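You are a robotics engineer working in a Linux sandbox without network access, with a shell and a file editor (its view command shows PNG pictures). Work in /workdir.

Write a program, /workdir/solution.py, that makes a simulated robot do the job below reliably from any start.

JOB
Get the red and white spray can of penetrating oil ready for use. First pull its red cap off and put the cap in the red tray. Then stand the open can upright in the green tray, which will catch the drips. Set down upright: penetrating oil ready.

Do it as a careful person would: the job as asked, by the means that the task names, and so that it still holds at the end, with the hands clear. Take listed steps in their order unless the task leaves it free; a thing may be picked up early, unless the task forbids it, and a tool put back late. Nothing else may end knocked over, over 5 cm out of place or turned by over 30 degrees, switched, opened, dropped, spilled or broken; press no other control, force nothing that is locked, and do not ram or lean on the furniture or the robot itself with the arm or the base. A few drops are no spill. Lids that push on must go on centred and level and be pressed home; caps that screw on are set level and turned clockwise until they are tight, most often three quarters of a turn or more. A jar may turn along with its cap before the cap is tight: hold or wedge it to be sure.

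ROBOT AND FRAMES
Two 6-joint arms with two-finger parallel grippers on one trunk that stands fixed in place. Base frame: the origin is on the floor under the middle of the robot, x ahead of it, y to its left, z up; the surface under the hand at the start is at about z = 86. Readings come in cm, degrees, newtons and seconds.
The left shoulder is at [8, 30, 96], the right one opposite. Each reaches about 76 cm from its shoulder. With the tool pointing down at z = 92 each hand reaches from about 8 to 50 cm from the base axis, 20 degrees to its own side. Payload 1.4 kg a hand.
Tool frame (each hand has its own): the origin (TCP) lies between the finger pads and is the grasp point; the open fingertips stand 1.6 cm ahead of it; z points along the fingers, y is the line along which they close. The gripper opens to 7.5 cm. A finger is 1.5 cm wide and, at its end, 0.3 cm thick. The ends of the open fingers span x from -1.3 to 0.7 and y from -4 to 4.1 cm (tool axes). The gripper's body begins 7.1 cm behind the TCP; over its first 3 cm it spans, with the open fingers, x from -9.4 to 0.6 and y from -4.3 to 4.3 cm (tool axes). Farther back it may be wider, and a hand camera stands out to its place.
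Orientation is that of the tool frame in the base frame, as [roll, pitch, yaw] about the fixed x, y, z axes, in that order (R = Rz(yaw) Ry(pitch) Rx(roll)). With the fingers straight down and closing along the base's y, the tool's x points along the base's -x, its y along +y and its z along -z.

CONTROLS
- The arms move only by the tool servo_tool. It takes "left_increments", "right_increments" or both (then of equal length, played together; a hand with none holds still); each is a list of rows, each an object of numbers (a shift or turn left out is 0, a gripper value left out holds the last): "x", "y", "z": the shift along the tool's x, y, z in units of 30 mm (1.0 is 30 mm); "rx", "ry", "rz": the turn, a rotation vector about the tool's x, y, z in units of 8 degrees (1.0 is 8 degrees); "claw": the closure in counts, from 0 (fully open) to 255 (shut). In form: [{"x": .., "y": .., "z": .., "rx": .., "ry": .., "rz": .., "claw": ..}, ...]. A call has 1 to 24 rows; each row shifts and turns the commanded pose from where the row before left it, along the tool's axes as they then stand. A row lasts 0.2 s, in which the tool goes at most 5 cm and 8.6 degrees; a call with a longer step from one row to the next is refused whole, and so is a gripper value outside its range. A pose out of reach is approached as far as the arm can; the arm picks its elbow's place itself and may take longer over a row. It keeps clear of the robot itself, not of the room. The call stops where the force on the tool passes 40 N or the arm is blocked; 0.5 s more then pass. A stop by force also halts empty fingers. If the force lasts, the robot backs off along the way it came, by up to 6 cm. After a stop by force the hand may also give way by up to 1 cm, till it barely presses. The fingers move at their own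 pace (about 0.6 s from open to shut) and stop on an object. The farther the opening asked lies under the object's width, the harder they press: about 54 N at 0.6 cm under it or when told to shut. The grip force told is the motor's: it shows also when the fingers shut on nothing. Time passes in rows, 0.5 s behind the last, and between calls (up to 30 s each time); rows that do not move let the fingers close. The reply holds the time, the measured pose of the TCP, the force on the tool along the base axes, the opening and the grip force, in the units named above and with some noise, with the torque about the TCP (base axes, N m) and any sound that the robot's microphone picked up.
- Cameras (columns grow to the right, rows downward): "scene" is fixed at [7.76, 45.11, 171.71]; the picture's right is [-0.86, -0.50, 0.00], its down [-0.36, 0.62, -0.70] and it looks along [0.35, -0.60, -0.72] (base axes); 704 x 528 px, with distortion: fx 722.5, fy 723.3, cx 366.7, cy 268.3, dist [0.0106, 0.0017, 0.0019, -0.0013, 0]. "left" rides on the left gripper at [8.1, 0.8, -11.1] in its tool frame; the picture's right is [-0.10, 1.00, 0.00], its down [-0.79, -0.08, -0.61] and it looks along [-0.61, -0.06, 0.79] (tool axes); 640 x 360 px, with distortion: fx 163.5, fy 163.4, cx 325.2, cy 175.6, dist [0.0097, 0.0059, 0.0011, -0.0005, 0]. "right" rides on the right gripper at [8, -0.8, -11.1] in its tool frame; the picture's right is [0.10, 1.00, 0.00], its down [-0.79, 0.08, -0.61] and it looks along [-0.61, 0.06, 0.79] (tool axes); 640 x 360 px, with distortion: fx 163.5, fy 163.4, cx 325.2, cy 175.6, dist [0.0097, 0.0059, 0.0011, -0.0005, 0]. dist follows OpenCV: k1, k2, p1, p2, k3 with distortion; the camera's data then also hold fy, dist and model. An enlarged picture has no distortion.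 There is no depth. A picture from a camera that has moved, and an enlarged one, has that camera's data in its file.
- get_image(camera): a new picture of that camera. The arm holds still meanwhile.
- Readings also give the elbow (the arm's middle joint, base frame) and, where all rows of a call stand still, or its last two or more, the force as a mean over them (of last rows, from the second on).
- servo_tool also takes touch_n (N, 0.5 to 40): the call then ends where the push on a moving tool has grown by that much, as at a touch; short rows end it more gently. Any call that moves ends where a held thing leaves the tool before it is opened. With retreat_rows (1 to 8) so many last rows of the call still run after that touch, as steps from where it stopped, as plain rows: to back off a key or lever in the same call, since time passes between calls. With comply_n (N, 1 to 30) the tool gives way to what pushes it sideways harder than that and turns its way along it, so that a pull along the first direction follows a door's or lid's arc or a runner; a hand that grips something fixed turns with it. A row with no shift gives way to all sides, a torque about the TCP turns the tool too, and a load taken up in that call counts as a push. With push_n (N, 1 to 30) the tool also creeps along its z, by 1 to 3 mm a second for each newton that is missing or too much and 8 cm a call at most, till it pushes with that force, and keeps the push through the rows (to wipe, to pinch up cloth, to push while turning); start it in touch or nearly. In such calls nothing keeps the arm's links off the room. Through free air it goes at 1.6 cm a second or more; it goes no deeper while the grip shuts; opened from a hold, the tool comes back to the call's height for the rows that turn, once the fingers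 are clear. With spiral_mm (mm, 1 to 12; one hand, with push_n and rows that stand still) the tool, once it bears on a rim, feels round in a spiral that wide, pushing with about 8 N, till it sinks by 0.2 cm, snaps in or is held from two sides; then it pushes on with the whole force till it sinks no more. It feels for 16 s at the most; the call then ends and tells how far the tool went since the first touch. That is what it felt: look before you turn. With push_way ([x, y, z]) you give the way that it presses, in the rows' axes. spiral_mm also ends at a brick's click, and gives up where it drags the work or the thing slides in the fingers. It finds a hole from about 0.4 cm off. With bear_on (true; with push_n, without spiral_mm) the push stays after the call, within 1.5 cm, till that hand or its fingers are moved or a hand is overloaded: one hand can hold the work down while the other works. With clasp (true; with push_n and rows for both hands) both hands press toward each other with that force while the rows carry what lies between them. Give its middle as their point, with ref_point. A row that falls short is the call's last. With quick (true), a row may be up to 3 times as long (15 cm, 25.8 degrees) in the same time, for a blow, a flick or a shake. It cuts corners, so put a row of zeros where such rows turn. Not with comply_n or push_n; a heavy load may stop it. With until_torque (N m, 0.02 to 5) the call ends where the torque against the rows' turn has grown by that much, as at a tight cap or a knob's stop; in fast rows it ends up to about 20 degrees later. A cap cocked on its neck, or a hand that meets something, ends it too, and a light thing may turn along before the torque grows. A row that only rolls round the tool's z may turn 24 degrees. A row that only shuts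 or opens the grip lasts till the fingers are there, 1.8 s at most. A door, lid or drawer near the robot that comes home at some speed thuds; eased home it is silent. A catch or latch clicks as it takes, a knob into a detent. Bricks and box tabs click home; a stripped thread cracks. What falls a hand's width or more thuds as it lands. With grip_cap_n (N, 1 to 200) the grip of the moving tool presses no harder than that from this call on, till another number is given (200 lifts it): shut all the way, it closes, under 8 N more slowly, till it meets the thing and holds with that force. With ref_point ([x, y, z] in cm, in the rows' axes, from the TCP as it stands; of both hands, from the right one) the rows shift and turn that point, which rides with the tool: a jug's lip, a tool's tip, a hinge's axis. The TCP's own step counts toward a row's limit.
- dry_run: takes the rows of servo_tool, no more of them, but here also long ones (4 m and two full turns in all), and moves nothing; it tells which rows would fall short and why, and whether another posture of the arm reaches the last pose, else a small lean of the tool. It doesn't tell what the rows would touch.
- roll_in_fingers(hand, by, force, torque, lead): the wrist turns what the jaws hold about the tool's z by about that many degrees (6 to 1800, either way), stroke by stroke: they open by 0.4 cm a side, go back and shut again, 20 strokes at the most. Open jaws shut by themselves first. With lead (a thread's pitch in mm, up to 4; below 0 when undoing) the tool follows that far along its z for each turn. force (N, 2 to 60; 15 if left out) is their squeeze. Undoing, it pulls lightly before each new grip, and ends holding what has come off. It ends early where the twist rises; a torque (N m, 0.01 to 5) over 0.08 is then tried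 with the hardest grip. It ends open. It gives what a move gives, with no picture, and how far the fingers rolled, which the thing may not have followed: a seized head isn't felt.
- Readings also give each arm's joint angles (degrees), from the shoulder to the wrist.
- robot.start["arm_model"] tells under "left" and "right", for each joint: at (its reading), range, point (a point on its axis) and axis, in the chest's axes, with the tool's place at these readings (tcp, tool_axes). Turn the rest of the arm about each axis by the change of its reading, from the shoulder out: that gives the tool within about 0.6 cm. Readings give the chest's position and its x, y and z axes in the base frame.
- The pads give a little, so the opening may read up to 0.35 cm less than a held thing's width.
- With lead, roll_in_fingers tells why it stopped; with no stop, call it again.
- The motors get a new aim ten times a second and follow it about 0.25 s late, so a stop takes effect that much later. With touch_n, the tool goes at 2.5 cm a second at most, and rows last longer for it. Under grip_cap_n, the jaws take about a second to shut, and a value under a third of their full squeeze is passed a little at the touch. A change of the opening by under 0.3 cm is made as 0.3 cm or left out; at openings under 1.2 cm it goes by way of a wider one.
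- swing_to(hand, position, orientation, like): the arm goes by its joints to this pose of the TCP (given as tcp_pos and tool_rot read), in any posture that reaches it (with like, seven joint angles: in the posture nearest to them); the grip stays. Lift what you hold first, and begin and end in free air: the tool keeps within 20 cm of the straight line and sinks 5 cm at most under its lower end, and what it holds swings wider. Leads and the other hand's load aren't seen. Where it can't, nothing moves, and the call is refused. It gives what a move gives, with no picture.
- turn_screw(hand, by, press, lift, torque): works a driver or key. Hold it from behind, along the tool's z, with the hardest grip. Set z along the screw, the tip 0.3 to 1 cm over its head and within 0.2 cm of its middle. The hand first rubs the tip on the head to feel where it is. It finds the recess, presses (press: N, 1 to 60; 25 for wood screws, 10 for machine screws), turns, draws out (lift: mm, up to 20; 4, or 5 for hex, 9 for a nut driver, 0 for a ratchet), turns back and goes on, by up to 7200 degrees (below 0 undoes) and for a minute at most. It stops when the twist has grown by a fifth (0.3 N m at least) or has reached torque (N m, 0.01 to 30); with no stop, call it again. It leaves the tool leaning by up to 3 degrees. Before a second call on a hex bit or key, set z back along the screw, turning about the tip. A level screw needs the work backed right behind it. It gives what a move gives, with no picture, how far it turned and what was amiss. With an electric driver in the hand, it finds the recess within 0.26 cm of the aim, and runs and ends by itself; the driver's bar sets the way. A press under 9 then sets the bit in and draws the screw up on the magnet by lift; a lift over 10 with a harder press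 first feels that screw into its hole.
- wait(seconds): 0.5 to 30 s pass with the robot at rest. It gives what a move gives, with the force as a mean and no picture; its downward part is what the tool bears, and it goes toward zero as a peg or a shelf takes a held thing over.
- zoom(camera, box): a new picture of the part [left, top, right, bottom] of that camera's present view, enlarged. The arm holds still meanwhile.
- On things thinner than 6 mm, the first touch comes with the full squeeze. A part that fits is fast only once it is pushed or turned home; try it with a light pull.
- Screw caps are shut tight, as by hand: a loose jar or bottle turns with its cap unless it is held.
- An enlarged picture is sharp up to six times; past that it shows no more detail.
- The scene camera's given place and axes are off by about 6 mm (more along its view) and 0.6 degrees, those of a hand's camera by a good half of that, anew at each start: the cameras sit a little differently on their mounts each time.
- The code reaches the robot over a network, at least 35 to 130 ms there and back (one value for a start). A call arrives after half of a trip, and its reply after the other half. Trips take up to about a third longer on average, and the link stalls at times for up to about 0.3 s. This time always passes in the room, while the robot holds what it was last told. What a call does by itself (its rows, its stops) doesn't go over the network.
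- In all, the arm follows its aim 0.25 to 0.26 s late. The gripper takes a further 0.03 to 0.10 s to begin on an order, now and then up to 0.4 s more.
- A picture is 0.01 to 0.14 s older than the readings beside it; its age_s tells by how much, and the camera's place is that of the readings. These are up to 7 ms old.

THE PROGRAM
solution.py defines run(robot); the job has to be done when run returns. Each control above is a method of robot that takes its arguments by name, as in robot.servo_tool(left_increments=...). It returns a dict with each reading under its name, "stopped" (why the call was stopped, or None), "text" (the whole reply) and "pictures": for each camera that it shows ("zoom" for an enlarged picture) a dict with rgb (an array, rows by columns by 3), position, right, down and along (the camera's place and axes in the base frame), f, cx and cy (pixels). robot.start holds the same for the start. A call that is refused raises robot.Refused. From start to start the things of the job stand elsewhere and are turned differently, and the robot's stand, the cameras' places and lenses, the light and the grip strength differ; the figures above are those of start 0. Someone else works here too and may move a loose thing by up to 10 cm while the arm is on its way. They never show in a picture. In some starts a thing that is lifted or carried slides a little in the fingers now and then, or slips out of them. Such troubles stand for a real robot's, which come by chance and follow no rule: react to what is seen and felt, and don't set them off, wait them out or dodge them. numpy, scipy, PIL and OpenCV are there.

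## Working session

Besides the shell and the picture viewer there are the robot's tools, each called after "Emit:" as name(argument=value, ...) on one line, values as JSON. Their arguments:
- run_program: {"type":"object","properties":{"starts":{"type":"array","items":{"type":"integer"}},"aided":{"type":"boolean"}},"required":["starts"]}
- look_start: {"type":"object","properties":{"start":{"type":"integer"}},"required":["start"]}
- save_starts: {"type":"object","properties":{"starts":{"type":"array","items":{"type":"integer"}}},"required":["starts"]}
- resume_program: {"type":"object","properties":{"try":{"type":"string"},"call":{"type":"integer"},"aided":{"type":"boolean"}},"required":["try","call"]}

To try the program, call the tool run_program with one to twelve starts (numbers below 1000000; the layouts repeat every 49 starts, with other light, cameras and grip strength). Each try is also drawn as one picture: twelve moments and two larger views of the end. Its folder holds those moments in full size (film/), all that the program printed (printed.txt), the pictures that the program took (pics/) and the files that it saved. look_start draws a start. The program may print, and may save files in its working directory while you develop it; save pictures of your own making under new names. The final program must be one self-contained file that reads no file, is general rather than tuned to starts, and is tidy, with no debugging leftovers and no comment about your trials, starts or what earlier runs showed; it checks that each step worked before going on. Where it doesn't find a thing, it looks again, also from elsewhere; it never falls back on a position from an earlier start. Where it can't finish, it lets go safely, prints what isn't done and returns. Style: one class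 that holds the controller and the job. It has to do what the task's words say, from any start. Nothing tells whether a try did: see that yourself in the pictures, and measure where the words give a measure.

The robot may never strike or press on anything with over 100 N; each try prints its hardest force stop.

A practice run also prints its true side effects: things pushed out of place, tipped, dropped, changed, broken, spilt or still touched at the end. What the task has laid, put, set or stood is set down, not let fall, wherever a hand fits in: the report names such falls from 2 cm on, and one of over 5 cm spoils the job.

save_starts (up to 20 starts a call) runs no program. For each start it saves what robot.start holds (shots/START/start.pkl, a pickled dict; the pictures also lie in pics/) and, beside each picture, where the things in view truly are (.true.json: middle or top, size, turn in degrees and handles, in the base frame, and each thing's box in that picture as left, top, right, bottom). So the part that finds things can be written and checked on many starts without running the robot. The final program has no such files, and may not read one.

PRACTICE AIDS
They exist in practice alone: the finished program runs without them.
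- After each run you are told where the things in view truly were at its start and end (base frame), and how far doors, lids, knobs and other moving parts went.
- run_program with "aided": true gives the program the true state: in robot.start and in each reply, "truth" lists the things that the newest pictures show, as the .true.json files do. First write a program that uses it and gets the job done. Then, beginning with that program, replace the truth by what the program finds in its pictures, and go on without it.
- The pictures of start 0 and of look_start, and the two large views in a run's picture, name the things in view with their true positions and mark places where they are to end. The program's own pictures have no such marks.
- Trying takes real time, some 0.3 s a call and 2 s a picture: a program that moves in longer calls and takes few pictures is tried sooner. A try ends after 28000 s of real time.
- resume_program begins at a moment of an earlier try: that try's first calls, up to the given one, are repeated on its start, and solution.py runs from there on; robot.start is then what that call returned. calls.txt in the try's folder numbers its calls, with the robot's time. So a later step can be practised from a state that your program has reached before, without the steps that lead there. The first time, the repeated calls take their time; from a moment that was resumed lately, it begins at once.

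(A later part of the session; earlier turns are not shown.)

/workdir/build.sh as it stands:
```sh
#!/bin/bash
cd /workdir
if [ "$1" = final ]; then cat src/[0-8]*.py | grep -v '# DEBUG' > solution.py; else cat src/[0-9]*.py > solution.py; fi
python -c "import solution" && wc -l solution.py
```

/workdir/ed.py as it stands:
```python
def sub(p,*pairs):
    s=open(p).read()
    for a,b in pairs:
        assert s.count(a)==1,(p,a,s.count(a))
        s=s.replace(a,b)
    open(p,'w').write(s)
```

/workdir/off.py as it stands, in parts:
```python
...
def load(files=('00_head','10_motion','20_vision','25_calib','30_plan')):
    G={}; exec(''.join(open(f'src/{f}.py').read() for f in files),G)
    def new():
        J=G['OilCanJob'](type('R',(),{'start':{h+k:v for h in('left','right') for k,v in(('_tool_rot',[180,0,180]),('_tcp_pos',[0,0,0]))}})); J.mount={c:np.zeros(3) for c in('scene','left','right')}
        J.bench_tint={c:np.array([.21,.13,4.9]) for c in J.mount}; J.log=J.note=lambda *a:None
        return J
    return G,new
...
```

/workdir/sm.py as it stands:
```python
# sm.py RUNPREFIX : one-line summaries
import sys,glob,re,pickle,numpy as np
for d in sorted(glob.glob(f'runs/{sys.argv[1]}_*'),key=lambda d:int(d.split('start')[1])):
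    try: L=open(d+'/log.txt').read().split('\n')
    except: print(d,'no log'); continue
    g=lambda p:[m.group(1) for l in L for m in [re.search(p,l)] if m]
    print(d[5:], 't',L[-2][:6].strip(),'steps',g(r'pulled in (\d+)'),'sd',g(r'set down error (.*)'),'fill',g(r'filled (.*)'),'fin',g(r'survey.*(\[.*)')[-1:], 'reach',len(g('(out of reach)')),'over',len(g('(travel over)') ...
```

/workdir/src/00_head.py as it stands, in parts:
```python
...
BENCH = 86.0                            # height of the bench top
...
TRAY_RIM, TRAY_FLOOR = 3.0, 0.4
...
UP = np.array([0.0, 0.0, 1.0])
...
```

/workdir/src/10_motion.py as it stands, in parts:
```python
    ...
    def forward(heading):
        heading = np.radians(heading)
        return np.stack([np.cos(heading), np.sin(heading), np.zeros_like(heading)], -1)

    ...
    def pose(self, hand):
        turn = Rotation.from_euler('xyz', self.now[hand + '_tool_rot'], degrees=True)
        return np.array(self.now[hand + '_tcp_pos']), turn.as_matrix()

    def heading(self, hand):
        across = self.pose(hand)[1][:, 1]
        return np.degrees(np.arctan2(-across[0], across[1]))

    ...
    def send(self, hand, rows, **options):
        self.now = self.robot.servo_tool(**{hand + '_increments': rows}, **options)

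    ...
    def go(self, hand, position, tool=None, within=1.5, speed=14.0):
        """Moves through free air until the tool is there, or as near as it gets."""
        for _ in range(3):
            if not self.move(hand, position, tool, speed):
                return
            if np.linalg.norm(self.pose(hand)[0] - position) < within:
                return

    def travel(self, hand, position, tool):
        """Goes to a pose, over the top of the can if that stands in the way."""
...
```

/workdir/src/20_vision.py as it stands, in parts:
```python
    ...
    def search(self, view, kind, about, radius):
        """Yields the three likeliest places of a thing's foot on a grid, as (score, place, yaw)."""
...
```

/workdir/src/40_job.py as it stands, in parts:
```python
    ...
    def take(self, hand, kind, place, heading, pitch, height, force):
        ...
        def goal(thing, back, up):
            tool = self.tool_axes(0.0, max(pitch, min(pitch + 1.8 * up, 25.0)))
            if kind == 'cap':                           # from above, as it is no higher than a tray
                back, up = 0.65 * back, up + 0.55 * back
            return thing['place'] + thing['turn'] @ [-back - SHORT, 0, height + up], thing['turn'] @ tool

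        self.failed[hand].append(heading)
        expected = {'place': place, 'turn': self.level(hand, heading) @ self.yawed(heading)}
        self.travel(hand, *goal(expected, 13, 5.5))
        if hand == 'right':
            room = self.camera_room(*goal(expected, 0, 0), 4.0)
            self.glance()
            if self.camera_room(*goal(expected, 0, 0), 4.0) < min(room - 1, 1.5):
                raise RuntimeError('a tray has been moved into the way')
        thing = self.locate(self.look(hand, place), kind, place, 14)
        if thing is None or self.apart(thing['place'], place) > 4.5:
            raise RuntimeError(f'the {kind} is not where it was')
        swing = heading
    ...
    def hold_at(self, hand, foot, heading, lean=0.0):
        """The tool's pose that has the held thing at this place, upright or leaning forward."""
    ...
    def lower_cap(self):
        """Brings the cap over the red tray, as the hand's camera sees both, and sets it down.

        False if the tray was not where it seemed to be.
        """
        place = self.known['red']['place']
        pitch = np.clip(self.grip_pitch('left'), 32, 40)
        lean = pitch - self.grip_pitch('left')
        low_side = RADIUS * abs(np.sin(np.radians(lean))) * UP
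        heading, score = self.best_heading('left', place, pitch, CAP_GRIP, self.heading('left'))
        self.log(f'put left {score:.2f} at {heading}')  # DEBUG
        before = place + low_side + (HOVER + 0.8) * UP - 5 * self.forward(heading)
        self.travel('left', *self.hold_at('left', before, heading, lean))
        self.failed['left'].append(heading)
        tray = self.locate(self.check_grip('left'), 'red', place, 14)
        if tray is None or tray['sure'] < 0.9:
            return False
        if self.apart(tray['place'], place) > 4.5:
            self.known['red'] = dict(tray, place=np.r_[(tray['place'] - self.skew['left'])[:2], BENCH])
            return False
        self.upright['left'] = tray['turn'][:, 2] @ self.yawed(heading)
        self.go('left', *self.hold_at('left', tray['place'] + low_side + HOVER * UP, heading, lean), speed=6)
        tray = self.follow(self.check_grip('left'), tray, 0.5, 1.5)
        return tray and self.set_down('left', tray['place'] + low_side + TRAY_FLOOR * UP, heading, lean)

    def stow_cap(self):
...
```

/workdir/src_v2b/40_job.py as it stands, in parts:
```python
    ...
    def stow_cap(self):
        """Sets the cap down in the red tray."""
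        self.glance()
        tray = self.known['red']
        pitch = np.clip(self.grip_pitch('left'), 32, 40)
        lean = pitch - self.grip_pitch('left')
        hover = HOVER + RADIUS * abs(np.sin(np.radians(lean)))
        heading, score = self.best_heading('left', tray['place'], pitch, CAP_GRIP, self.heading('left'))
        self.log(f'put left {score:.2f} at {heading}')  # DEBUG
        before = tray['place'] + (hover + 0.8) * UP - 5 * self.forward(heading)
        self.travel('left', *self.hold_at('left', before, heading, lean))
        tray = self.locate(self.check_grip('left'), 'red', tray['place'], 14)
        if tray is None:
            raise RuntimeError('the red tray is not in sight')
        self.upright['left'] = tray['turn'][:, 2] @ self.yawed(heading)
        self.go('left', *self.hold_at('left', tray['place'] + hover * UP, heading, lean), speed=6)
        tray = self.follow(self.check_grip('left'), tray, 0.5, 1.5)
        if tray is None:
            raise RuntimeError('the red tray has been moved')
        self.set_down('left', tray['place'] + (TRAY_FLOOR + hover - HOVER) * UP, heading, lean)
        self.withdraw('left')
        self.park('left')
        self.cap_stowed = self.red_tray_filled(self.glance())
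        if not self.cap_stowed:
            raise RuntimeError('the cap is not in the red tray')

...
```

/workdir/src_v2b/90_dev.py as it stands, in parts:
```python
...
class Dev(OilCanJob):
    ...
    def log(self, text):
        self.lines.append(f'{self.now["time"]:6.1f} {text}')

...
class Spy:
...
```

Emit:
run_program(starts=[32,34,35,36,37,38,39,62,1071])

```text
start 32: the program ran to its end; ended at 147 s after 119 calls; force stops 0; side effects: none; picture: runs/022_start32/film.png
truly, at the start (base frame, cm): penetrating oil can middle [43.8, 1.5, 94.1], turned 39.0 degrees; reject tray top [56.4, 35.3, 86.4], turned 152.0 degrees; good tray top [52.8, -12.2, 86.4], turned -98.0 degrees; red reject tray middle [56.4, 35.3, 87.5], turned 152.0 degrees; green pass tray middle [52.8, -12.2, 87.5], turned -98.0 degrees; pliers middle [65.3, -28.2, 86.8], turned -80.0 degrees; insulating tape middle [67.0, -41.0, 86.9], turned -90.0 degrees; scorched ring middle [66.0, 16.0, 86.3], turned -90.0 degrees; lid middle [43.8, 1.5, 101.3], turned 39.0 degrees; socket screw middle [63.5, 7.9, 86.5], turned -102.0 degrees; spring clip middle [66.5, 49.6, 86.6], turned -85.0 degrees; scorched ring middle [71.0, 14.8, 86.3], turned -90.0 degrees; hex key middle [66.0, -5.0, 86.2], turned -82.0 degrees; steel setting disc middle [75.0, -30.0, 86.5], turned -90.0 degrees; yellow clip tray middle [70.0, 52.0, 87.5], turned -90.0 degrees; socket screw middle [68.7, 5.4, 86.5], turned -66.0 degrees
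truly, at the end (base frame, cm): penetrating oil can middle [53.5, -12.0, 94.5], turned 28.0 degrees; reject tray top [56.6, 35.2, 86.4], turned 152.0 degrees; good tray top [53.2, -12.0, 86.4], turned -98.0 degrees; lid middle [56.3, 35.4, 88.7], turned 70.0 degrees; red reject tray middle [56.6, 35.2, 87.5], turned 152.0 degrees; green pass tray middle [53.2, -12.0, 87.5], turned -98.0 degrees; pliers middle [65.3, -28.2, 86.8], turned -80.0 degrees; insulating tape middle [67.0, -41.0, 86.9], turned -90.0 degrees
truly, parts that move: parts scale tare button slides from 0 (shut) to 2 (open) mm: -0 at the start, -0 to -0 on the way, -0 at the end
Setback: the right hand has lost its load.
Penetrating oil ready.

start 34: the program ran to its end; ended at 218 s after 176 calls; force stops 0; side effects: none; picture: runs/022_start34/film.png
truly, at the start (base frame, cm): penetrating oil can middle [47.7, 2.1, 94.1], turned 94.0 degrees; reject tray top [39.1, 16.1, 86.4], turned 82.0 degrees; good tray top [55.4, -12.1, 86.4], turned 76.0 degrees; red reject tray middle [39.1, 16.1, 87.5], turned 82.0 degrees; green pass tray middle [55.4, -12.1, 87.5], turned 76.0 degrees; pliers middle [65.3, -33.2, 86.8], turned -80.0 degrees; hex key middle [66.0, -10.0, 86.2], turned -82.0 degrees; lid middle [47.7, 2.1, 101.3], turned 94.0 degrees; insulating tape middle [67.0, -46.0, 86.9], turned -90.0 degrees; scorched ring middle [66.0, 11.0, 86.3], turned -90.0 degrees; yellow clip tray middle [70.0, 47.0, 87.5], turned -90.0 degrees; spanner middle [72.0, -14.0, 86.4], turned -94.0 degrees; steel setting disc middle [75.0, -35.0, 86.5], turned -90.0 degrees; socket screw middle [63.5, 2.9, 86.5], turned -102.0 degrees; scorched ring middle [71.0, 9.8, 86.3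], turned -90.0 degrees; socket screw middle [72.2, 4.8, 86.5], turned -21.0 degrees
truly, at the end (base frame, cm): penetrating oil can middle [56.5, -11.8, 94.5], turned 75.0 degrees; reject tray top [39.5, 15.7, 86.4], turned 82.0 degrees; good tray top [55.8, -12.0, 86.4], turned 76.0 degrees; lid middle [39.8, 15.4, 88.7], turned 137.0 degrees; red reject tray middle [39.5, 15.7, 87.5], turned 82.0 degrees; green pass tray middle [55.8, -12.0, 87.5], turned 76.0 degrees; pliers middle [65.3, -33.2, 86.8], turned -80.0 degrees
Setback: the load has slid in the right hand.
Setback: the load has slid in the right hand.
Penetrating oil ready.

start 35: the program ran to its end; ended at 138 s after 119 calls; force stops 0; side effects: none; picture: runs/022_start35/film.png
truly, at the start (base frame, cm): penetrating oil can middle [42.0, -2.4, 94.1], turned 102.0 degrees; reject tray top [35.4, 20.8, 86.4], turned -94.0 degrees; good tray top [46.8, -22.1, 86.4], turned 10.0 degrees; red reject tray middle [35.4, 20.8, 87.5], turned -94.0 degrees; green pass tray middle [46.8, -22.1, 87.5], turned 10.0 degrees; scorched ring middle [61.0, 11.0, 86.3], turned -90.0 degrees; yellow clip tray middle [65.0, 47.0, 87.5], turned -90.0 degrees; spring clip middle [65.0, 49.7, 86.6], turned -85.0 degrees; spring clip middle [66.8, 49.2, 86.6], turned 91.0 degrees; scorched ring middle [66.0, 9.8, 86.3], turned -90.0 degrees; spring clip middle [68.6, 49.7, 86.6], turned -88.0 degrees; push-in fitting middle [77.0, 24.0, 91.0], turned -90.0 degrees; socket screw middle [58.5, 2.9, 86.5], turned -102.0 degrees; pliers middle [60.3, -33.2, 86.8], turned -80.0 degrees; socket screw middle [67.2, 4.8, 86.5], turned -21.0 degrees; measuring cup middle [76.0, 13.0, 90.3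], turned -90.0 degrees
truly, at the end (base frame, cm): penetrating oil can middle [47.7, -22.2, 94.5], turned 86.0 degrees; reject tray top [37.0, 20.3, 86.4], turned -94.0 degrees; good tray top [47.2, -21.9, 86.4], turned 10.0 degrees; lid middle [37.3, 19.1, 88.7], turned 160.0 degrees; red reject tray middle [37.0, 20.3, 87.5], turned -94.0 degrees; green pass tray middle [47.2, -21.9, 87.5], turned 10.0 degrees; pliers middle [60.3, -33.2, 86.8], turned -80.0 degrees; insulating tape middle [62.0, -46.0, 86.9], turned -90.0 degrees; scorched ring middle [61.0, 11.0, 86.3], turned -90.0 degrees; hex key middle [61.0, -10.0, 86.2], turned -82.0 degrees; yellow clip tray middle [65.0, 47.0, 87.5], turned -90.0 degrees
truly, parts that move: hand valve lever turns from -20 (shut) to 20 (open) degrees: -20 at the start, -20 to -20 on the way, -20 at the end; throttle knob turns from -90 (shut) to 90 (open) degrees: 90 at the start, 90 to 90 on the way, 90 at the end; gauge plunger slides from 0 (shut) to 40 (open) mm: -0 at the start, -0 to -0 on the way, -0 at the end
Penetrating oil ready.

start 36: the program ran to its end; ended at 184 s after 146 calls; force stops 0; side effects: none; picture: runs/022_start36/film.png
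truly, at the start (base frame, cm): penetrating oil can middle [48.1, -2.8, 94.1], turned -100.0 degrees; reject tray top [72.1, 22.4, 86.4], turned -43.0 degrees; good tray top [62.1, -21.1, 86.4], turned -11.0 degrees; green pass tray middle [62.1, -21.1, 87.5], turned -11.0 degrees; lid middle [48.1, -2.8, 101.3], turned -100.0 degrees; red reject tray middle [72.1, 22.4, 87.5], turned -43.0 degrees; pliers middle [75.3, -33.2, 86.8], turned -80.0 degrees; hex key middle [76.0, -10.0, 86.2], turned -82.0 degrees; insulating tape middle [77.0, -46.0, 86.9], turned -90.0 degrees; scorched ring middle [76.0, 11.0, 86.3], turned -90.0 degrees; spring clip middle [78.2, 44.8, 86.6], turned 88.0 degrees; spring clip middle [76.4, 49.5, 86.6], turned 91.0 degrees; spring clip middle [80.0, 45.0, 86.6], turned -92.0 degrees; spring clip middle [78.2, 49.5, 86.6], turned -89.0 degrees; socket screw middle [73.5, 2.9, 86.5], turned -102.0 degrees; yellow clip tray middle [80.0, 47.0, 87.5], turned -90.0 degrees
truly, at the end (base frame, cm): penetrating oil can middle [61.5, -20.4, 94.5], turned -99.0 degrees; reject tray top [72.8, 22.7, 86.4], turned -43.0 degrees; green pass tray middle [62.3, -21.0, 87.5], turned -12.0 degrees
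truly, parts that move: throttle knob turns from -90 (shut) to 90 (open) degrees: 90 at the start, 90 to 90 on the way, 90 at the end; hand valve lever turns from -20 (shut) to 20 (open) degrees: -20 at the start, -20 to -20 on the way, -20 at the end; gauge plunger slides from 0 (shut) to 40 (open) mm: -0 at the start, -0 to -0 on the way, -0 at the end
Setback: the load has slid in the right hand.
Penetrating oil ready.

start 37: the program ran to its end; ended at 138 s after 117 calls; force stops 0; side effects: none; picture: runs/022_start37/film.png
truly, at the start (base frame, cm): penetrating oil can middle [49.4, 3.5, 94.1], turned -176.0 degrees; reject tray top [36.9, 5.8, 86.4], turned 159.0 degrees; good tray top [38.6, -11.4, 86.4], turned 119.0 degrees; green pass tray middle [38.6, -11.4, 87.5], turned 119.0 degrees; pliers middle [60.3, -33.2, 86.8], turned -80.0 degrees; red reject tray middle [36.9, 5.8, 87.5], turned 159.0 degrees; insulating tape middle [62.0, -46.0, 86.9], turned -90.0 degrees; hex key middle [61.0, -10.0, 86.2], turned -82.0 degrees; scorched ring middle [61.0, 11.0, 86.3], turned -90.0 degrees; yellow clip tray middle [65.0, 47.0, 87.5], turned -90.0 degrees; spanner middle [67.0, -14.0, 86.4], turned -94.0 degrees; lid middle [49.4, 3.5, 101.3], turned -176.0 degrees; socket screw middle [58.5, 2.9, 86.5], turned -102.0 degrees; scorched ring middle [66.0, 9.8, 86.3], turned -90.0 degrees; socket screw middle [67.2, 4.8, 86.5], turned -21.0 degrees; air silencer middle [77.0, 33.0, 91.0], turned -90.0 degrees
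truly, at the end (base frame, cm): penetrating oil can middle [38.8, -11.5, 94.5], turned 148.0 degrees; reject tray top [37.2, 5.3, 86.4], turned 159.0 degrees; good tray top [38.5, -11.2, 86.4], turned 119.0 degrees; green pass tray middle [38.5, -11.2, 87.5], turned 119.0 degrees; lid middle [36.9, 4.7, 88.7], turned -168.0 degrees; red reject tray middle [37.2, 5.3, 87.5], turned 159.0 degrees; pliers middle [60.3, -33.2, 86.8], turned -80.0 degrees; insulating tape middle [62.0, -46.0, 86.9], turned -90.0 degrees; hex key middle [61.0, -10.0, 86.2], turned -82.0 degrees; scorched ring middle [61.0, 11.0, 86.3], turned -90.0 degrees
truly, parts that move: parts scale tare button slides from 0 (shut) to 2 (open) mm: -0 at the start, -0 to -0 on the way, -0 at the end; gauge plunger slides from 0 (shut) to 40 (open) mm: -0 at the start, -0 to -0 on the way, -0 at the end; blue release sleeve slides from 0 (shut) to 5 (open) mm: -0 at the start, -0 to -0 on the way, -0 at the end
Penetrating oil ready.

start 38: the program ran to its end; ended at 142 s after 116 calls; force stops 0; side effects: none; picture: runs/022_start38/film.png
truly, at the start (base frame, cm): penetrating oil can middle [53.6, 4.8, 94.1], turned 154.0 degrees; reject tray top [58.6, 22.7, 86.4], turned -33.0 degrees; good tray top [44.6, -16.6, 86.4], turned -87.0 degrees; green pass tray middle [44.6, -16.6, 87.5], turned -87.0 degrees; red reject tray middle [58.6, 22.7, 87.5], turned -33.0 degrees; pliers middle [65.3, -33.2, 86.8], turned -80.0 degrees; hex key middle [66.0, -10.0, 86.2], turned -82.0 degrees; lid middle [53.6, 4.8, 101.3], turned 154.0 degrees; insulating tape middle [67.0, -46.0, 86.9], turned -90.0 degrees; scorched ring middle [66.0, 11.0, 86.3], turned -90.0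 degrees; yellow clip tray middle [70.0, 47.0, 87.5], turned -90.0 degrees; steel setting disc middle [75.0, -35.0, 86.5], turned -90.0 degrees; spanner middle [72.0, -14.0, 86.4], turned -94.0 degrees; socket screw middle [63.5, 2.9, 86.5], turned -102.0 degrees; scorched ring middle [71.0, 9.8, 86.3], turned -90.0 degrees; spring clip middle [73.6, 49.7, 86.6], turned -88.0 degrees
truly, at the end (base frame, cm): penetrating oil can middle [45.4, -16.4, 94.5], turned 167.0 degrees; reject tray top [58.6, 22.3, 86.4], turned -33.0 degrees; good tray top [45.0, -16.4, 86.4], turned -87.0 degrees; green pass tray middle [45.0, -16.4, 87.5], turned -87.0 degrees; lid middle [58.7, 22.1, 88.7], turned -121.0 degrees; red reject tray middle [58.6, 22.3, 87.5], turned -33.0 degrees; pliers middle [65.3, -33.2, 86.8], turned -80.0 degrees
Penetrating oil ready.

start 39: the program ran to its end; ended at 148 s after 115 calls; force stops 0; side effects: none; picture: runs/022_start39/film.png
truly, at the start (base frame, cm): penetrating oil can middle [47.0, 1.1, 94.1], turned 37.0 degrees; reject tray top [46.6, 20.9, 86.4], turned -14.0 degrees; good tray top [55.8, -20.8, 86.4], turned 91.0 degrees; red reject tray middle [46.6, 20.9, 87.5], turned -14.0 degrees; green pass tray middle [55.8, -20.8, 87.5], turned 91.0 degrees; pliers middle [70.3, -28.2, 86.8], turned -80.0 degrees; insulating tape middle [72.0, -41.0, 86.9], turned -90.0 degrees; lid middle [47.0, 1.1, 101.3], turned 37.0 degrees; hex key middle [71.0, -5.0, 86.2], turned -82.0 degrees; spanner middle [77.0, -9.0, 86.4], turned -94.0 degrees; scorched ring middle [71.0, 16.0, 86.3], turned -90.0 degrees; socket screw middle [68.5, 7.9, 86.5], turned -102.0 degrees; parts scale tare button middle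 [71.4, -61.5, 87.9], slid to -0.0 (shut 0.0, open 0.2)
truly, at the end (base frame, cm): penetrating oil can middle [56.5, -20.7, 94.5], turned 8.0 degrees; reject tray top [46.9, 19.9, 86.4], turned -14.0 degrees; lid middle [46.2, 19.3, 88.7], turned 66.0 degrees; red reject tray middle [46.9, 19.9, 87.5], turned -14.0 degrees; green pass tray middle [56.0, -20.7, 87.5], turned 91.0 degrees
truly, parts that move: parts scale tare button slides from 0 (shut) to 2 (open) mm: -0 at the start, -0 to -0 on the way, -0 at the end; throttle knob turns from -90 (shut) to 90 (open) degrees: 90 at the start, 90 to 90 on the way, 90 at the end; gauge plunger slides from 0 (shut) to 40 (open) mm: -0 at the start, -0 to -0 on the way, -0 at the end
Penetrating oil ready.

start 62: the program ran to its end; ended at 155 s after 126 calls; force stops 0; side effects: none; picture: runs/022_start62/film.png
truly, at the start (base frame, cm): penetrating oil can middle [52.7, 12.0, 94.1], turned 176.0 degrees; reject tray top [55.7, 29.7, 86.4], turned 177.0 degrees; good tray top [58.8, -11.9, 86.4], turned 86.0 degrees; red reject tray middle [55.7, 29.7, 87.5], turned 177.0 degrees; lid middle [52.7, 12.0, 101.3], turned 176.0 degrees; green pass tray middle [58.8, -11.9, 87.5], turned 86.0 degrees; pliers middle [70.3, -28.2, 86.8], turned -80.0 degrees; insulating tape middle [72.0, -41.0, 86.9], turned -90.0 degrees; scorched ring middle [71.0, 16.0, 86.3], turned -90.0 degrees; socket screw middle [68.5, 7.9, 86.5], turned -102.0 degrees; hex key middle [71.0, -5.0, 86.2], turned -82.0 degrees; scorched ring middle [76.0, 14.8, 86.3], turned -90.0 degrees; steel setting disc middle [80.0, -30.0, 86.5], turned -90.0 degrees; yellow clip tray middle [75.0, 52.0, 87.5],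 turned -90.0 degrees; socket screw middle [73.7, 5.4, 86.5], turned -66.0 degrees; socket screw middle [77.2, 9.8, 86.5], turned -21.0 degrees
truly, at the end (base frame, cm): penetrating oil can middle [59.6, -11.8, 94.5], turned 171.0 degrees; reject tray top [56.1, 29.2, 86.4], turned 178.0 degrees; lid middle [56.8, 29.2, 88.7], turned -134.0 degrees; red reject tray middle [56.1, 29.2, 87.5], turned 178.0 degrees; green pass tray middle [59.0, -11.8, 87.5], turned 85.0 degrees
truly, parts that move: parts scale tare button slides from 0 (shut) to 2 (open) mm: -0 at the start, -0 to -0 on the way, -0 at the end; blue release sleeve slides from 0 (shut) to 5 (open) mm: -0 at the start, -0 to -0 on the way, -0 at the end; hand valve lever turns from -20 (shut) to 20 (open) degrees: -20 at the start, -20 to -20 on the way, -20 at the end; throttle knob turns from -90 (shut) to 90 (open) degrees: 90 at the start, 90 to 90 on the way, 90 at the end
Penetrating oil ready.

start 1071: the program ran to its end; ended at 129 s after 105 calls; force stops 0; side effects: none; picture: runs/022_start1071/film.png
truly, at the start (base frame, cm): penetrating oil can middle [41.6, -8.7, 94.1], turned -94.0 degrees; reject tray top [53.1, 24.9, 86.4], turned 117.0 degrees; good tray top [51.8, -32.4, 86.4], turned -130.0 degrees; green pass tray middle [51.8, -32.4, 87.5], turned -130.0 degrees; red reject tray middle [53.1, 24.9, 87.5], turned 117.0 degrees; lid middle [41.6, -8.7, 101.3], turned -94.0 degrees; pliers middle [65.3, -38.2, 86.8], turned -80.0 degrees; spring clip middle [66.5, 39.6, 86.6], turned -85.0 degrees; hex key middle [66.0, -15.0, 86.2], turned -82.0 degrees; spring clip middle [68.2, 39.8, 86.6], turned 88.0 degrees; spring clip middle [66.4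, 44.5, 86.6], turned 91.0 degrees; spring clip middle [70.0, 40.0, 86.6], turned -92.0 degrees; spring clip middle [68.2, 44.5, 86.6], turned -89.0 degrees; yellow clip tray middle [70.0, 42.0, 87.5], turned -90.0 degrees; spring clip middle [71.8, 39.8, 86.6], turned -87.0 degrees; spring clip middle [70.0, 44.7, 86.6], turned -85.0 degrees
truly, at the end (base frame, cm): penetrating oil can middle [52.5, -32.2, 94.5], turned -123.0 degrees; reject tray top [53.7, 24.3, 86.4], turned 117.0 degrees; good tray top [52.2, -32.4, 86.4], turned -130.0 degrees; lid middle [53.9, 24.4, 88.7], turned -40.0 degrees; green pass tray middle [52.2, -32.4, 87.5], turned -130.0 degrees; red reject tray middle [53.7, 24.3, 87.5], turned 117.0 degrees; pliers middle [65.3, -38.2, 86.8], turned -80.0 degrees; spring clip middle [66.5, 39.6, 86.6], turned -85.0 degrees
truly, parts that move: hand valve lever turns from -20 (shut) to 20 (open) degrees: -20 at the start, -20 to -20 on the way, -20 at the end; throttle knob turns from -90 (shut) to 90 (open) degrees: 90 at the start, 90 to 90 on the way, 90 at the end; gauge plunger slides from 0 (shut) to 40 (open) mm: -0 at the start, -0 to -0 on the way, -0 at the end
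Penetrating oil ready.
```

```bash
cd /workdir && python sm.py 022 | cut -c1-330; n=$(grep -n "SETBACK" runs/022_start32/log.txt | head -1 | cut -d: -f1); sed -n "$((n-18)),$((n+20))p" runs/022_start32/log.txt | cut -c1-230
```

```text
022_start32 t 147.2 steps ['4'] sd ['[ 0.48 -0.1   0.76]', '[ 0.62  0.33 -0.12]'] fill ['0.33', '0.33', '0.33'] fin ['[ 0.31 -0.1  -0.  ]'] reach 0 over 0 ['the right hand has lost its load']
022_start34 t 217.4 steps ['4'] sd ['[ 0.14  0.48 -0.13]', '[ 0.9  -0.73  0.14]', '[0.53 0.32 0.2 ]'] fill ['0.31', '0.31'] fin ['[0.77 0.18 0.  ]'] reach 0 over 0 ['the load has slid in the right hand', 'the load has slid in the right hand']
022_start35 t 138.1 steps ['3'] sd ['[0.31 0.52 0.74]', '[ 1.   -0.69  1.31]', '[0.86 0.19 0.14]'] fill ['0.24', '0.20'] fin ['[ 0.84 -0.05  0.  ]'] reach 3 over 0 
022_start36 t 183.6 steps ['2'] sd ['[0.08 0.21 0.03]', '[0.95 0.11 0.1 ]', '[ 0.42  0.35 -0.01]'] fill ['0.72', '0.73'] fin ['[-1.46  0.26  0.  ]'] reach 0 over 0 ['the load has slid in the right hand']
022_start37 t 138.4 steps ['4'] sd ['[-0.17  0.42 -0.15]', '[ 0.69 -0.73  0.15]', '[0.68 0.61 0.78]'] fill ['0.29', '0.35'] fin ['[ 0.05 -0.23 -0.  ]'] reach 0 over 0 
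022_start38 t 142.3 steps ['3'] sd ['[ 0.44  0.29 -0.18]', '[ 0.57 -0.23  0.41]', '[ 0.72  0.28 -0.33]'] fill ['0.24', '0.24'] fin ['[0.66 0.2  0.  ]'] reach 0 over 0 
022_start39 t 147.3 steps ['4'] sd ['[0.24 0.52 0.09]', '[ 0.46 -0.79 -0.18]', '[ 0.54  0.22 -0.22]'] fill ['0.38', '0.38'] fin ['[ 0.26 -0.16  0.  ]'] reach 1 over 0 
022_start62 t 155.0 steps ['5'] sd ['[ 0.1   0.4  -0.14]', '[ 0.89 -0.18  0.04]', '[ 0.52  0.37 -0.38]'] fill ['0.46', '0.54'] fin ['[ 0.33 -0.02 -0.  ]'] reach 0 over 0 
022_start1071 t 129.1 steps ['2'] sd ['[0.45 0.45 0.39]', '[ 0.78 -0.43 -0.13]', '[ 0.76  0.11 -0.05]'] fill ['0.51', '0.51'] fin ['[ 0.76  0.64 -0.  ]'] reach 0 over 0 
  73.6 c59 l [55.96 35.5  91.89] h-55 p32 r8 e[0.06 0.01 0.51] L[ 0.1  -0.13 -0.22] F[1. 2. 2.] gap 6.42 g17  
  75.0 c60 l [56.07 35.5  91.44] h-55 p32 r8 e[0.17 0.01 0.75] L[-0.08 -0.14 -0.97] F[-2.  0.  3.] gap 6.42 g18  
  76.3 c61 l [56.19 35.45 91.29] h-55 p32 r8 e[ 0.29 -0.04  1.05] L[-0.37 -0.1  -2.02] F[-3. -2.  5.] gap 6.42 g17  
  77.7 c62 l [56.28 35.41 91.48] h-54 p31 r8 L[-0.09  0.04 -0.19] F[2. 2. 1.] gap 6.42 g18  
  77.7 set down error [ 0.48 -0.1   0.76]
  79.0 c63 l [56.24 35.47 91.31] h-55 p32 r8 F[2. 2. 1.] gap 7.5 g0  
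  80.4 c64 l [55.65 35.55 92.22] h-55 p33 r7 e[-0.3  -0.33 -1.29] F[ 1.  0. -2.] gap 7.5 g0  
  81.5 c65 l [55.91 35.99 93.55] h-55 p32 r8 e[-0.04  0.11  0.04] F[-0. -1. -3.] gap 7.5 g0  
  83.1 c66 l [54.44 38.24 94.4 ] h-54 p32 r8 e[ 0.23 -0.08 -0.11] F[ 1. -0. -2.] gap 7.5 g0  
  84.5 c67 l [50.43 43.81 98.98] h-55 p31 r2 e[-0.01  0.2   1.17] F[4. 4. 2.] gap 7.5 g0  
  87.7 c68 l [ 26.2   32.23 104.23] h-0 p44 r-0 e[0.2  0.23 0.23] F[1. 2. 2.] gap 7.5 g0  
  87.7   #21 scene red [55.18 34.01 86.  ] up [-0. -0.] seen 0.85 score 0.97 err 
  87.7   #21 scene green [ 51.58 -14.16  86.  ] up [-0. -0.] seen 1.00 score 0.99 err 
  87.7   #21 scene open can [42.72  0.12 86.  ] up [-0. -0.] seen 0.69 score 0.91 err 
  87.7 filled 0.33
  87.7 put right 0.34 at 60.0
  89.5 c70 r [42.79  1.51 97.1 ] h81 p11 r3 e[-0.38 -0.48 -3.31] L[0.36 0.42 3.  ] F[ 1. -0. -7.] gap 6.54 g50  
  90.9 c71 r [ 43.7    2.53 102.94] h82 p5 r-5 e[0.53 0.54 2.53] L[-0.16 -0.11  0.47] F[ 2.  0. -0.] gap 1.33 g27  ['stopped in row 4 (right hand): the held thing left the tool; the commanded pose is now the measured one']
  90.9 SETBACK the right hand has lost its load
  92.5 c72 r [ 43.68   2.55 102.9 ] h82 p5 r-5 F[ 0. -1. -1.] gap 7.5 g0  
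  93.8 c73 r [ 43.62   2.31 104.33] h82 p5 r-4 e[ 0.01  0.26 -0.77] F[-0.  1. -2.] gap 7.5 g0  
  95.6 c74 r [ 43.44  -0.86 106.65] h82 p4 r-5 e[0.23 0.06 0.55] F[ 3.  3. -1.] gap 7.5 g0  
  97.3 c75 r [ 41.65  -7.66 109.81] h83 p24 r-1 e[-0.69 -0.3   0.41] F[-4.  1. -2.] gap 7.5 g0  
 101.8 c76 r [ 26.56 -32.07 104.48] h0 p45 r-0 e[ 0.56 -0.07  0.48] F[1. 0. 2.] gap 7.5 g0  
 101.8   #22 scene open can [43.6  -1.07 86.  ] up [-0. -0.] seen 0.79 score 0.91 err 
 101.8   #22 scene red [55.18 34.01 86.  ] up [-0. -0.] seen 0.85 score 0.97 err 
 101.8   #22 scene green [ 51.58 -14.16  86.  ] up [-0. -0.] seen 1.00 score 0.97 err 
 101.8 filled 0.33
 101.8 survey capped False stowed True stood False [-7.98 13.09  0.  ]
 105.9 c78 r [ 35.44 -12.49  99.34] h54 p18 r-1 e[-0.02 -0.21 -0.1 ] F[-1. -1.  3.] gap 7.5 g0  
 105.9   #23 scene red [55.18 34.01 86.  ] up [-0. -0.] seen 0.84 score 0.97 err 
 105.9   #23 scene green [ 51.58 -14.16  86.  ] up [-0. -0.] seen 1.00 score 0.99 err 
 105.9   #24 right open can [45.28  2.12 88.01] up [-1.6 -1.3] seen 0.70 score 0.99 err 
 109.0 c81 r [40.27 -4.23 98.23] h56 p13 r-0 e[-0.4   0.03 -0.62] F[-3. -4.  0.] gap 7.5 g0  
 109.0   #25 right open can [44.76  1.94 87.91] up [-1.4 -1.8] seen 0.62 score None err 
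 109.0 stage 7 error [-0.29 -0.11  0.48]
 110.5 c83 r [41.95 -1.97 96.69] h55 p7 r-0 e[-0.01  0.05  0.17] F[-2. -3.  1.] gap 7.5 g0  
 110.5   #26 right open can [44.53  1.86 87.87] up [-1.4 -2.1] seen 0.61 score None err 
 110.5 stage 4 error [-0.28  0.08 -0.21]
```

View /workdir/runs/022_start36/film.png

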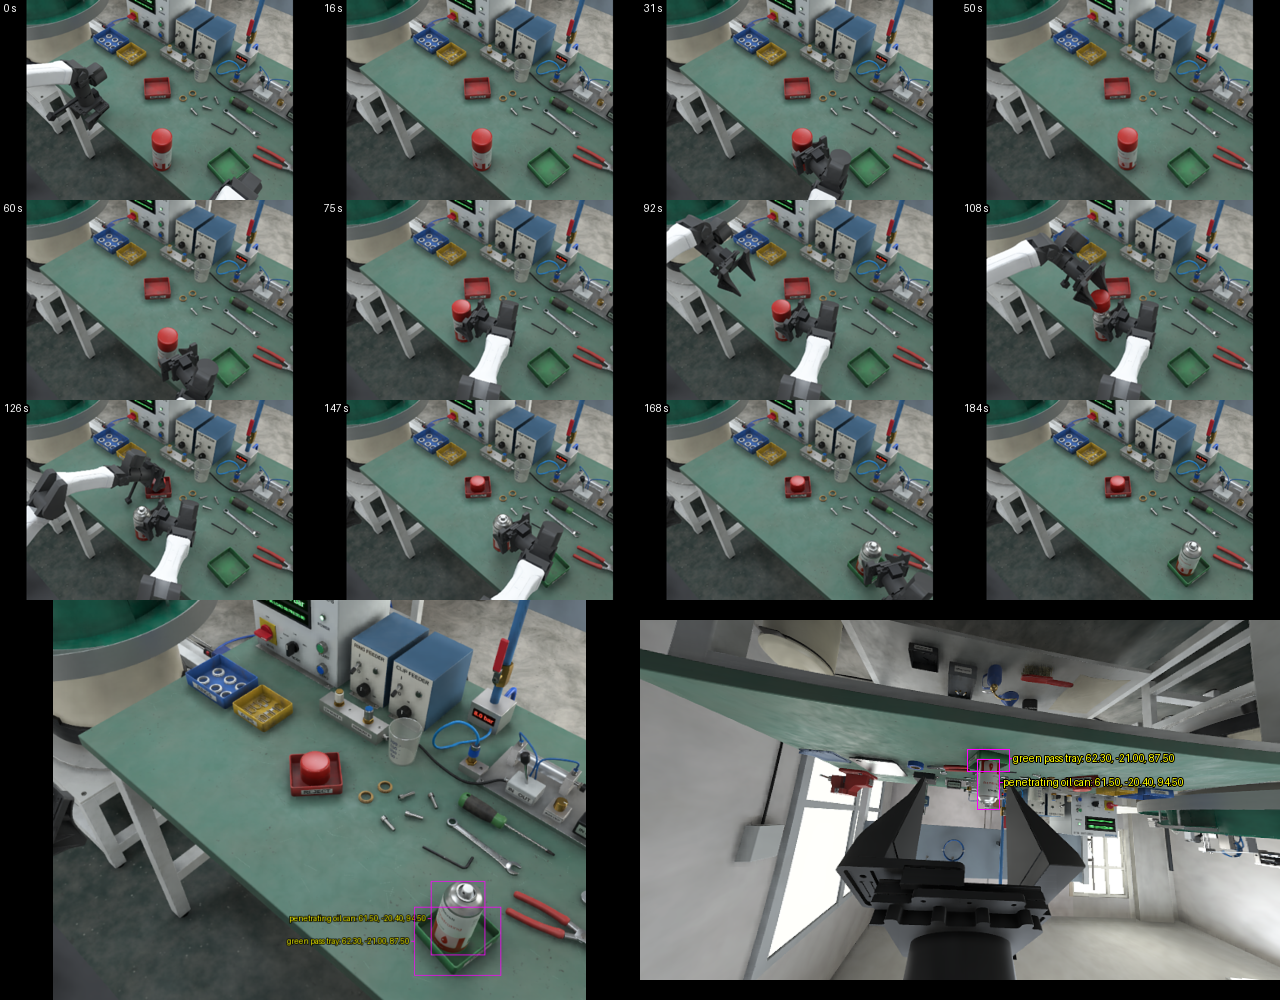

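```bash
cd /workdir && cat > t_moved.py <<'E'
import pickle,glob,numpy as np,sys
for run in sorted(glob.glob('runs/01[4-9]*')+glob.glob('runs/02[01]*')):
    try: L=pickle.load(open(run+'/log.pkl','rb'))
    except Exception: continue
    last={}; out=[]
    for e in L:
        names=[t['name'] for t in e['truth'] or []]
        for t in e['truth'] or []:
            n=t['name']
            if t.get('centre') is None or n=='lid' or n in('scorched ring','socket screw','spring clip') or names.count(n)>1: continue
            c=np.array(t['centre'])
            held=e['read']['right_finger_gap']<7.2
            if n in last and np.linalg.norm((c-last[n][0])[:2])>2 and not (n.startswith('penet') and (held or last[n][1])): out.append((n,e['tag'],(c-last[n][0]).round(1).tolist()))
            last[n]=(c,held)
    if out: print(run,out)
E
python t_moved.py; n=$(grep -n "put left" runs/022_start35/log.txt | head -1 | cut -d: -f1); sed -n "$((n-4)),$((n+32))p" runs/022_start35/log.txt | cut -c1-250
```

```text
runs/019_start17 [('red reject tray', '238s', [3.4, -3.7, 0.0]), ('red reject tray', '266s', [-7.0, 6.3, -1.3]), ('red reject tray', '268s', [3.8, 9.0, 3.9])]
  83.4 c74 l [ 41.29  13.59 107.46] h-87 p35 r2 e[ 0.14 -0.21 -0.7 ] L[-0.24  0.23  0.77] F[ 1. -1. -2.] gap 6.53 g17  
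  83.4   #25 scene red [34.97 20.63 86.  ] up [0. 0.] seen 0.61 score 0.76 err 
  83.4   #25 scene green [ 45.93 -21.71  86.  ] up [-0. -0.] seen 0.52 score 0.98 err 
  83.4   #25 scene open can [42.7   2.66 86.82] up [ 0. -0.] seen 0.47 score 0.85 err 
  83.4 put left 0.33 at -65.0
  86.1 c76 l [32.23 25.89 94.98] h-65 p34 r3 e[-0.2   0.11  0.54] L[-0.03  0.12  0.23] F[3. 1. 1.] gap 6.53 g17  
  86.1   #26 left cap [32.63 25.02 92.  ] up [-2.9 -0. ] seen 0.73 score None err 
  86.1 grip left: red 1.00 moved [ 0.24 -0.14 -0.04]
  86.1   #26 left red [36.81 19.38 85.49] up [-1.7  1.1] seen 0.53 score 0.78 err 
  88.6 c78 l [36.32 19.96 93.42] h-65 p33 r2 e[-0.12 -0.07  0.3 ] L[ 0.09  0.19 -0.06] F[-3.  1.  2.] gap 6.53 g17  
  88.6   #27 left cap [36.75 18.97 90.47] up [-2.7  1.8] seen 0.73 score None err 
  88.6 grip left: red 1.00 moved [ 0.29 -0.12 -0.02]
  88.6   #27 left red [36.35 19.63 85.36] up [-2.5  1.2] seen 0.35 score None err 
  90.1 c80 l [36.11 20.15 92.34] h-65 p33 r1 e[ 0.13 -0.13  0.12] L[-0.04  0.32 -0.18] F[-0. -0.  2.] gap 6.53 g17  
  91.4 c81 l [35.99 20.28 91.13] h-65 p34 r1 e[ 0.01 -0.   -0.01] L[-0.05  0.33 -0.17] F[ 0. -1.  2.] gap 6.53 g17  
  92.8 c82 l [36.01 20.36 89.92] h-65 p33 r2 e[ 0.03  0.08 -0.01] L[-0.08  0.25 -0.16] F[-1.  0.  2.] gap 6.53 g17  
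  94.1 c83 l [36.73 19.97 89.97] h-65 p31 r3 e[ 0.75 -0.31  1.25] L[-0.83  0.57 -1.41] F[-2.  0.  7.] gap 6.53 g17  
  95.5 c84 l [36.78 19.95 89.82] h-66 p31 r3 e[ 0.8  -0.33  1.05] L[-1.63  0.9  -2.46] F[-3. -1. 10.] gap 6.53 g17  
  97.0 c85 l [36.86 19.71 89.96] h-66 p30 r3 L[-0.08  0.24 -0.14] F[-1.  1.  2.] gap 6.53 g18  
  97.0 set down error [ 1.   -0.69  1.31]
  98.4 c86 l [36.9  19.73 89.96] h-65 p30 r3 F[-1.  1.  2.] gap 7.5 g0  
  99.7 c87 l [36.39 19.99 91.44] h-66 p31 r2 e[-0.3  -0.19 -0.72] F[-0. -1. -4.] gap 7.5 g0  
 101.5 c88 l [35.52 23.11 93.05] h-65 p31 r3 e[ 0.08  0.2  -0.11] F[ 1. -1. -3.] gap 7.5 g0  
 102.8 c89 l [32.66 28.79 96.78] h-66 p30 r1 e[-0.07 -0.03  0.32] F[-2. -3. -1.] gap 7.5 g0  
 106.4 c90 l [ 26.28  32.2  103.88] h-0 p45 r-0 e[ 0.28  0.2  -0.12] F[-0.  2. -1.] gap 7.5 g0  
 106.4   #28 scene red [36.88 20.1  86.  ] up [-0.  0.] seen 0.67 score 0.99 err 
 106.4   #28 scene green [ 45.95 -21.72  86.  ] up [-0. -0.] seen 0.53 score 0.98 err 
 106.4   #28 scene open can [42.71  2.69 86.81] up [ 0. -0.] seen 0.45 score 0.77 err 
 106.4 filled 0.24
 106.4 put right 0.25 at 45.0
 108.1 c92 r [43.78  2.22 95.13] h93 p14 r1 e[-0.34 -0.43 -2.75] L[0.33 0.37 2.63] F[-1.  0. -5.] gap 6.5 g53  
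 109.3 c93 r [44.4   2.66 97.73] h94 p12 r-3 e[ 0.28  0.01 -0.15] L[0.04 0.36 2.79] F[-0. -0. -5.] gap 6.5 g53  
 109.3   #29 right open can [44.68  2.69 89.29] up [-2.7  3.5] seen 0.55 score None err 
 109.3 grip right: red 1.00 moved [0.   0.09 0.  ]
 111.3 c95 r [44.92 -4.89 98.58] h79 p11 r-4 e[-0.26  0.46  0.7 ] L[ 0.3  -0.1   2.09] F[ 4.  2. -4.] gap 6.5 g53  
 112.5 c96 r [45.   -5.26 98.11] h78 p12 r-3 e[-0.18  0.09  0.23] L[ 0.48 -0.2   1.86] F[ 3.  1. -2.] gap 6.5 g54  
 112.5   #30 right open can [45.4  -5.27 89.71] up [-2.3  3.6] seen 0.56 score None err 
```

```bash
cd /workdir && cat > t_z.py <<'E'
import glob,re,numpy as np
R=[]
for run in sorted(glob.glob('runs/01[79]*')+glob.glob('runs/02*')):
    can=tray=None; left=False
    for l in open(run+'/log.txt'):
        v=lambda:np.array(re.search(r'\[([^]]*)\]',l)[1].split(),float)
        if ' left can ' in l: can=v()
        if ' left red ' in l: tray=v(); left=True; seen=float(re.search(r'seen (\S+)',l)[1])
        if 'set down error' in l and left:
            e=v(); rest=tray[2]+.4+e[2]; R.append((e[2],rest-can[2]-.4,rest-86.4,seen)); left=False
            if abs(e[2])>.9 or abs(R[-1][1])>1.1: print(run,np.round(R[-1],2))
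R=np.array(R); print(len(R),R.mean(0),R.std(0),np.corrcoef(R.T).round(2)); m=R[:,:2].mean(1); print(m.mean(),m.std(),np.sort(m)[-5:])
E
python t_z.py
```

```text
runs/017_start5 [1.   0.26 0.15 0.77]
runs/019_start17 [2.01 2.23 2.02 0.25]
runs/019_start20 [-1.44 -1.05 -0.34  0.28]
runs/019_start21 [1.54 0.78 0.17 0.47]
runs/022_start1071 [-0.13 -1.13 -0.34  0.72]
runs/022_start35 [ 1.31 -0.06  0.67  0.35]
41 [ 0.29439024 -0.16731707  0.25243902  0.64878049] [0.52493925 0.53239461 0.67505657 0.1492942 ] [[ 1.    0.77  0.5  -0.28]
 [ 0.77  1.    0.44 -0.33]
 [ 0.5   0.44  1.   -0.12]
 [-0.28 -0.33 -0.12  1.  ]]
0.06353658536585736 0.4977929875134932 [0.505 0.625 0.63  1.16  2.12 ]
```

```bash
cd /workdir && python - <<'E'
from ed import sub
sub('src/40_job.py',
("""        return tray and self.set_down('left', tray['place'] + low_side + TRAY_FLOOR * UP, heading, lean)
""","""        if tray is None:
            return False
        bench = np.r_[tray['place'][:2], (tray['place'][2] + BENCH + self.skew['left'][2]) / 2]
        return self.set_down('left', bench + low_side + TRAY_FLOOR * UP, heading, lean)
"""),
("        self.travel(hand, *goal(expected, 13, 5.5))\n",
 "        self.travel(hand, *goal(expected, 16 if hand == 'right' else 13, 5.5))\n"))
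E
cat > src/95_trouble.py <<'E'


SCENARIOS = ['can', 'red', 'green', 'aside']


class Trouble(Dev):
    def once(self, name):
        if name in self.todo:
            self.todo.remove(name); self.log(f'SETBACK (staged {name})'); return True

    def shift(self):
        return self.forward(self.rng.uniform(0, 360)) * self.rng.uniform(6, 10)

    def hold_can(self):
        if self.once('can'):
            self.known['can']['place'] = self.known['can']['place'] + self.shift()
        return super().hold_can()

    def lower_cap(self):
        if self.once('red'):
            self.known['red'] = dict(self.known['red'], place=self.known['red']['place'] + self.shift())
        if self.once('aside'):
            raise RuntimeError('staged')
        if self.once('drop'):
            self.send('left', [{'claw': 0}, {'x': 0.0}]); self.send('left', [{'claw': 255}, {'x': 0.0}])
        return super().lower_cap()

    def set_down(self, hand, *a):
        if hand == 'left' and self.once('lowdrop'):
            self.go('left', self.pose('left')[0] - 11 * self.forward(self.heading('left')))
            self.send('left', [{'claw': 0}, {'x': 0.0}]); self.send('left', [{'claw': 255}, {'x': 0.0}])
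        if hand == 'left' and self.once('rim') or hand == 'right' and self.cap_stowed and self.once('canrim'):
            a = (a[0] + 3.2 * self.forward(self.rng.uniform(0, 360)), *a[1:])
            self.go(hand, *self.hold_at(hand, a[0] + 4.3 * UP, *a[1:]), 0.6)
        return super().set_down(hand, *a)

    def stand_can(self):
        if self.once('green'):
            self.known['green'] = dict(self.known['green'], place=self.known['green']['place'] + self.shift())
        return super().stand_can()


def run(robot):
    job = Trouble(Spy(robot))
    job.rng = np.random.default_rng(int(robot.start['pictures']['scene']['rgb'].sum()))
    job.todo = list(SCENARIOS)
    try:
        job.run()
    except Exception:
        job.log(traceback.format_exc()); print("CRASH", traceback.format_exc()[-200:])
    pickle.dump(job.pics, open('log.pkl', 'wb'))
    open('log.txt', 'w').write('\n'.join(job.lines) + '\n')
E
./build.sh
```

```text
1169 solution.py
```

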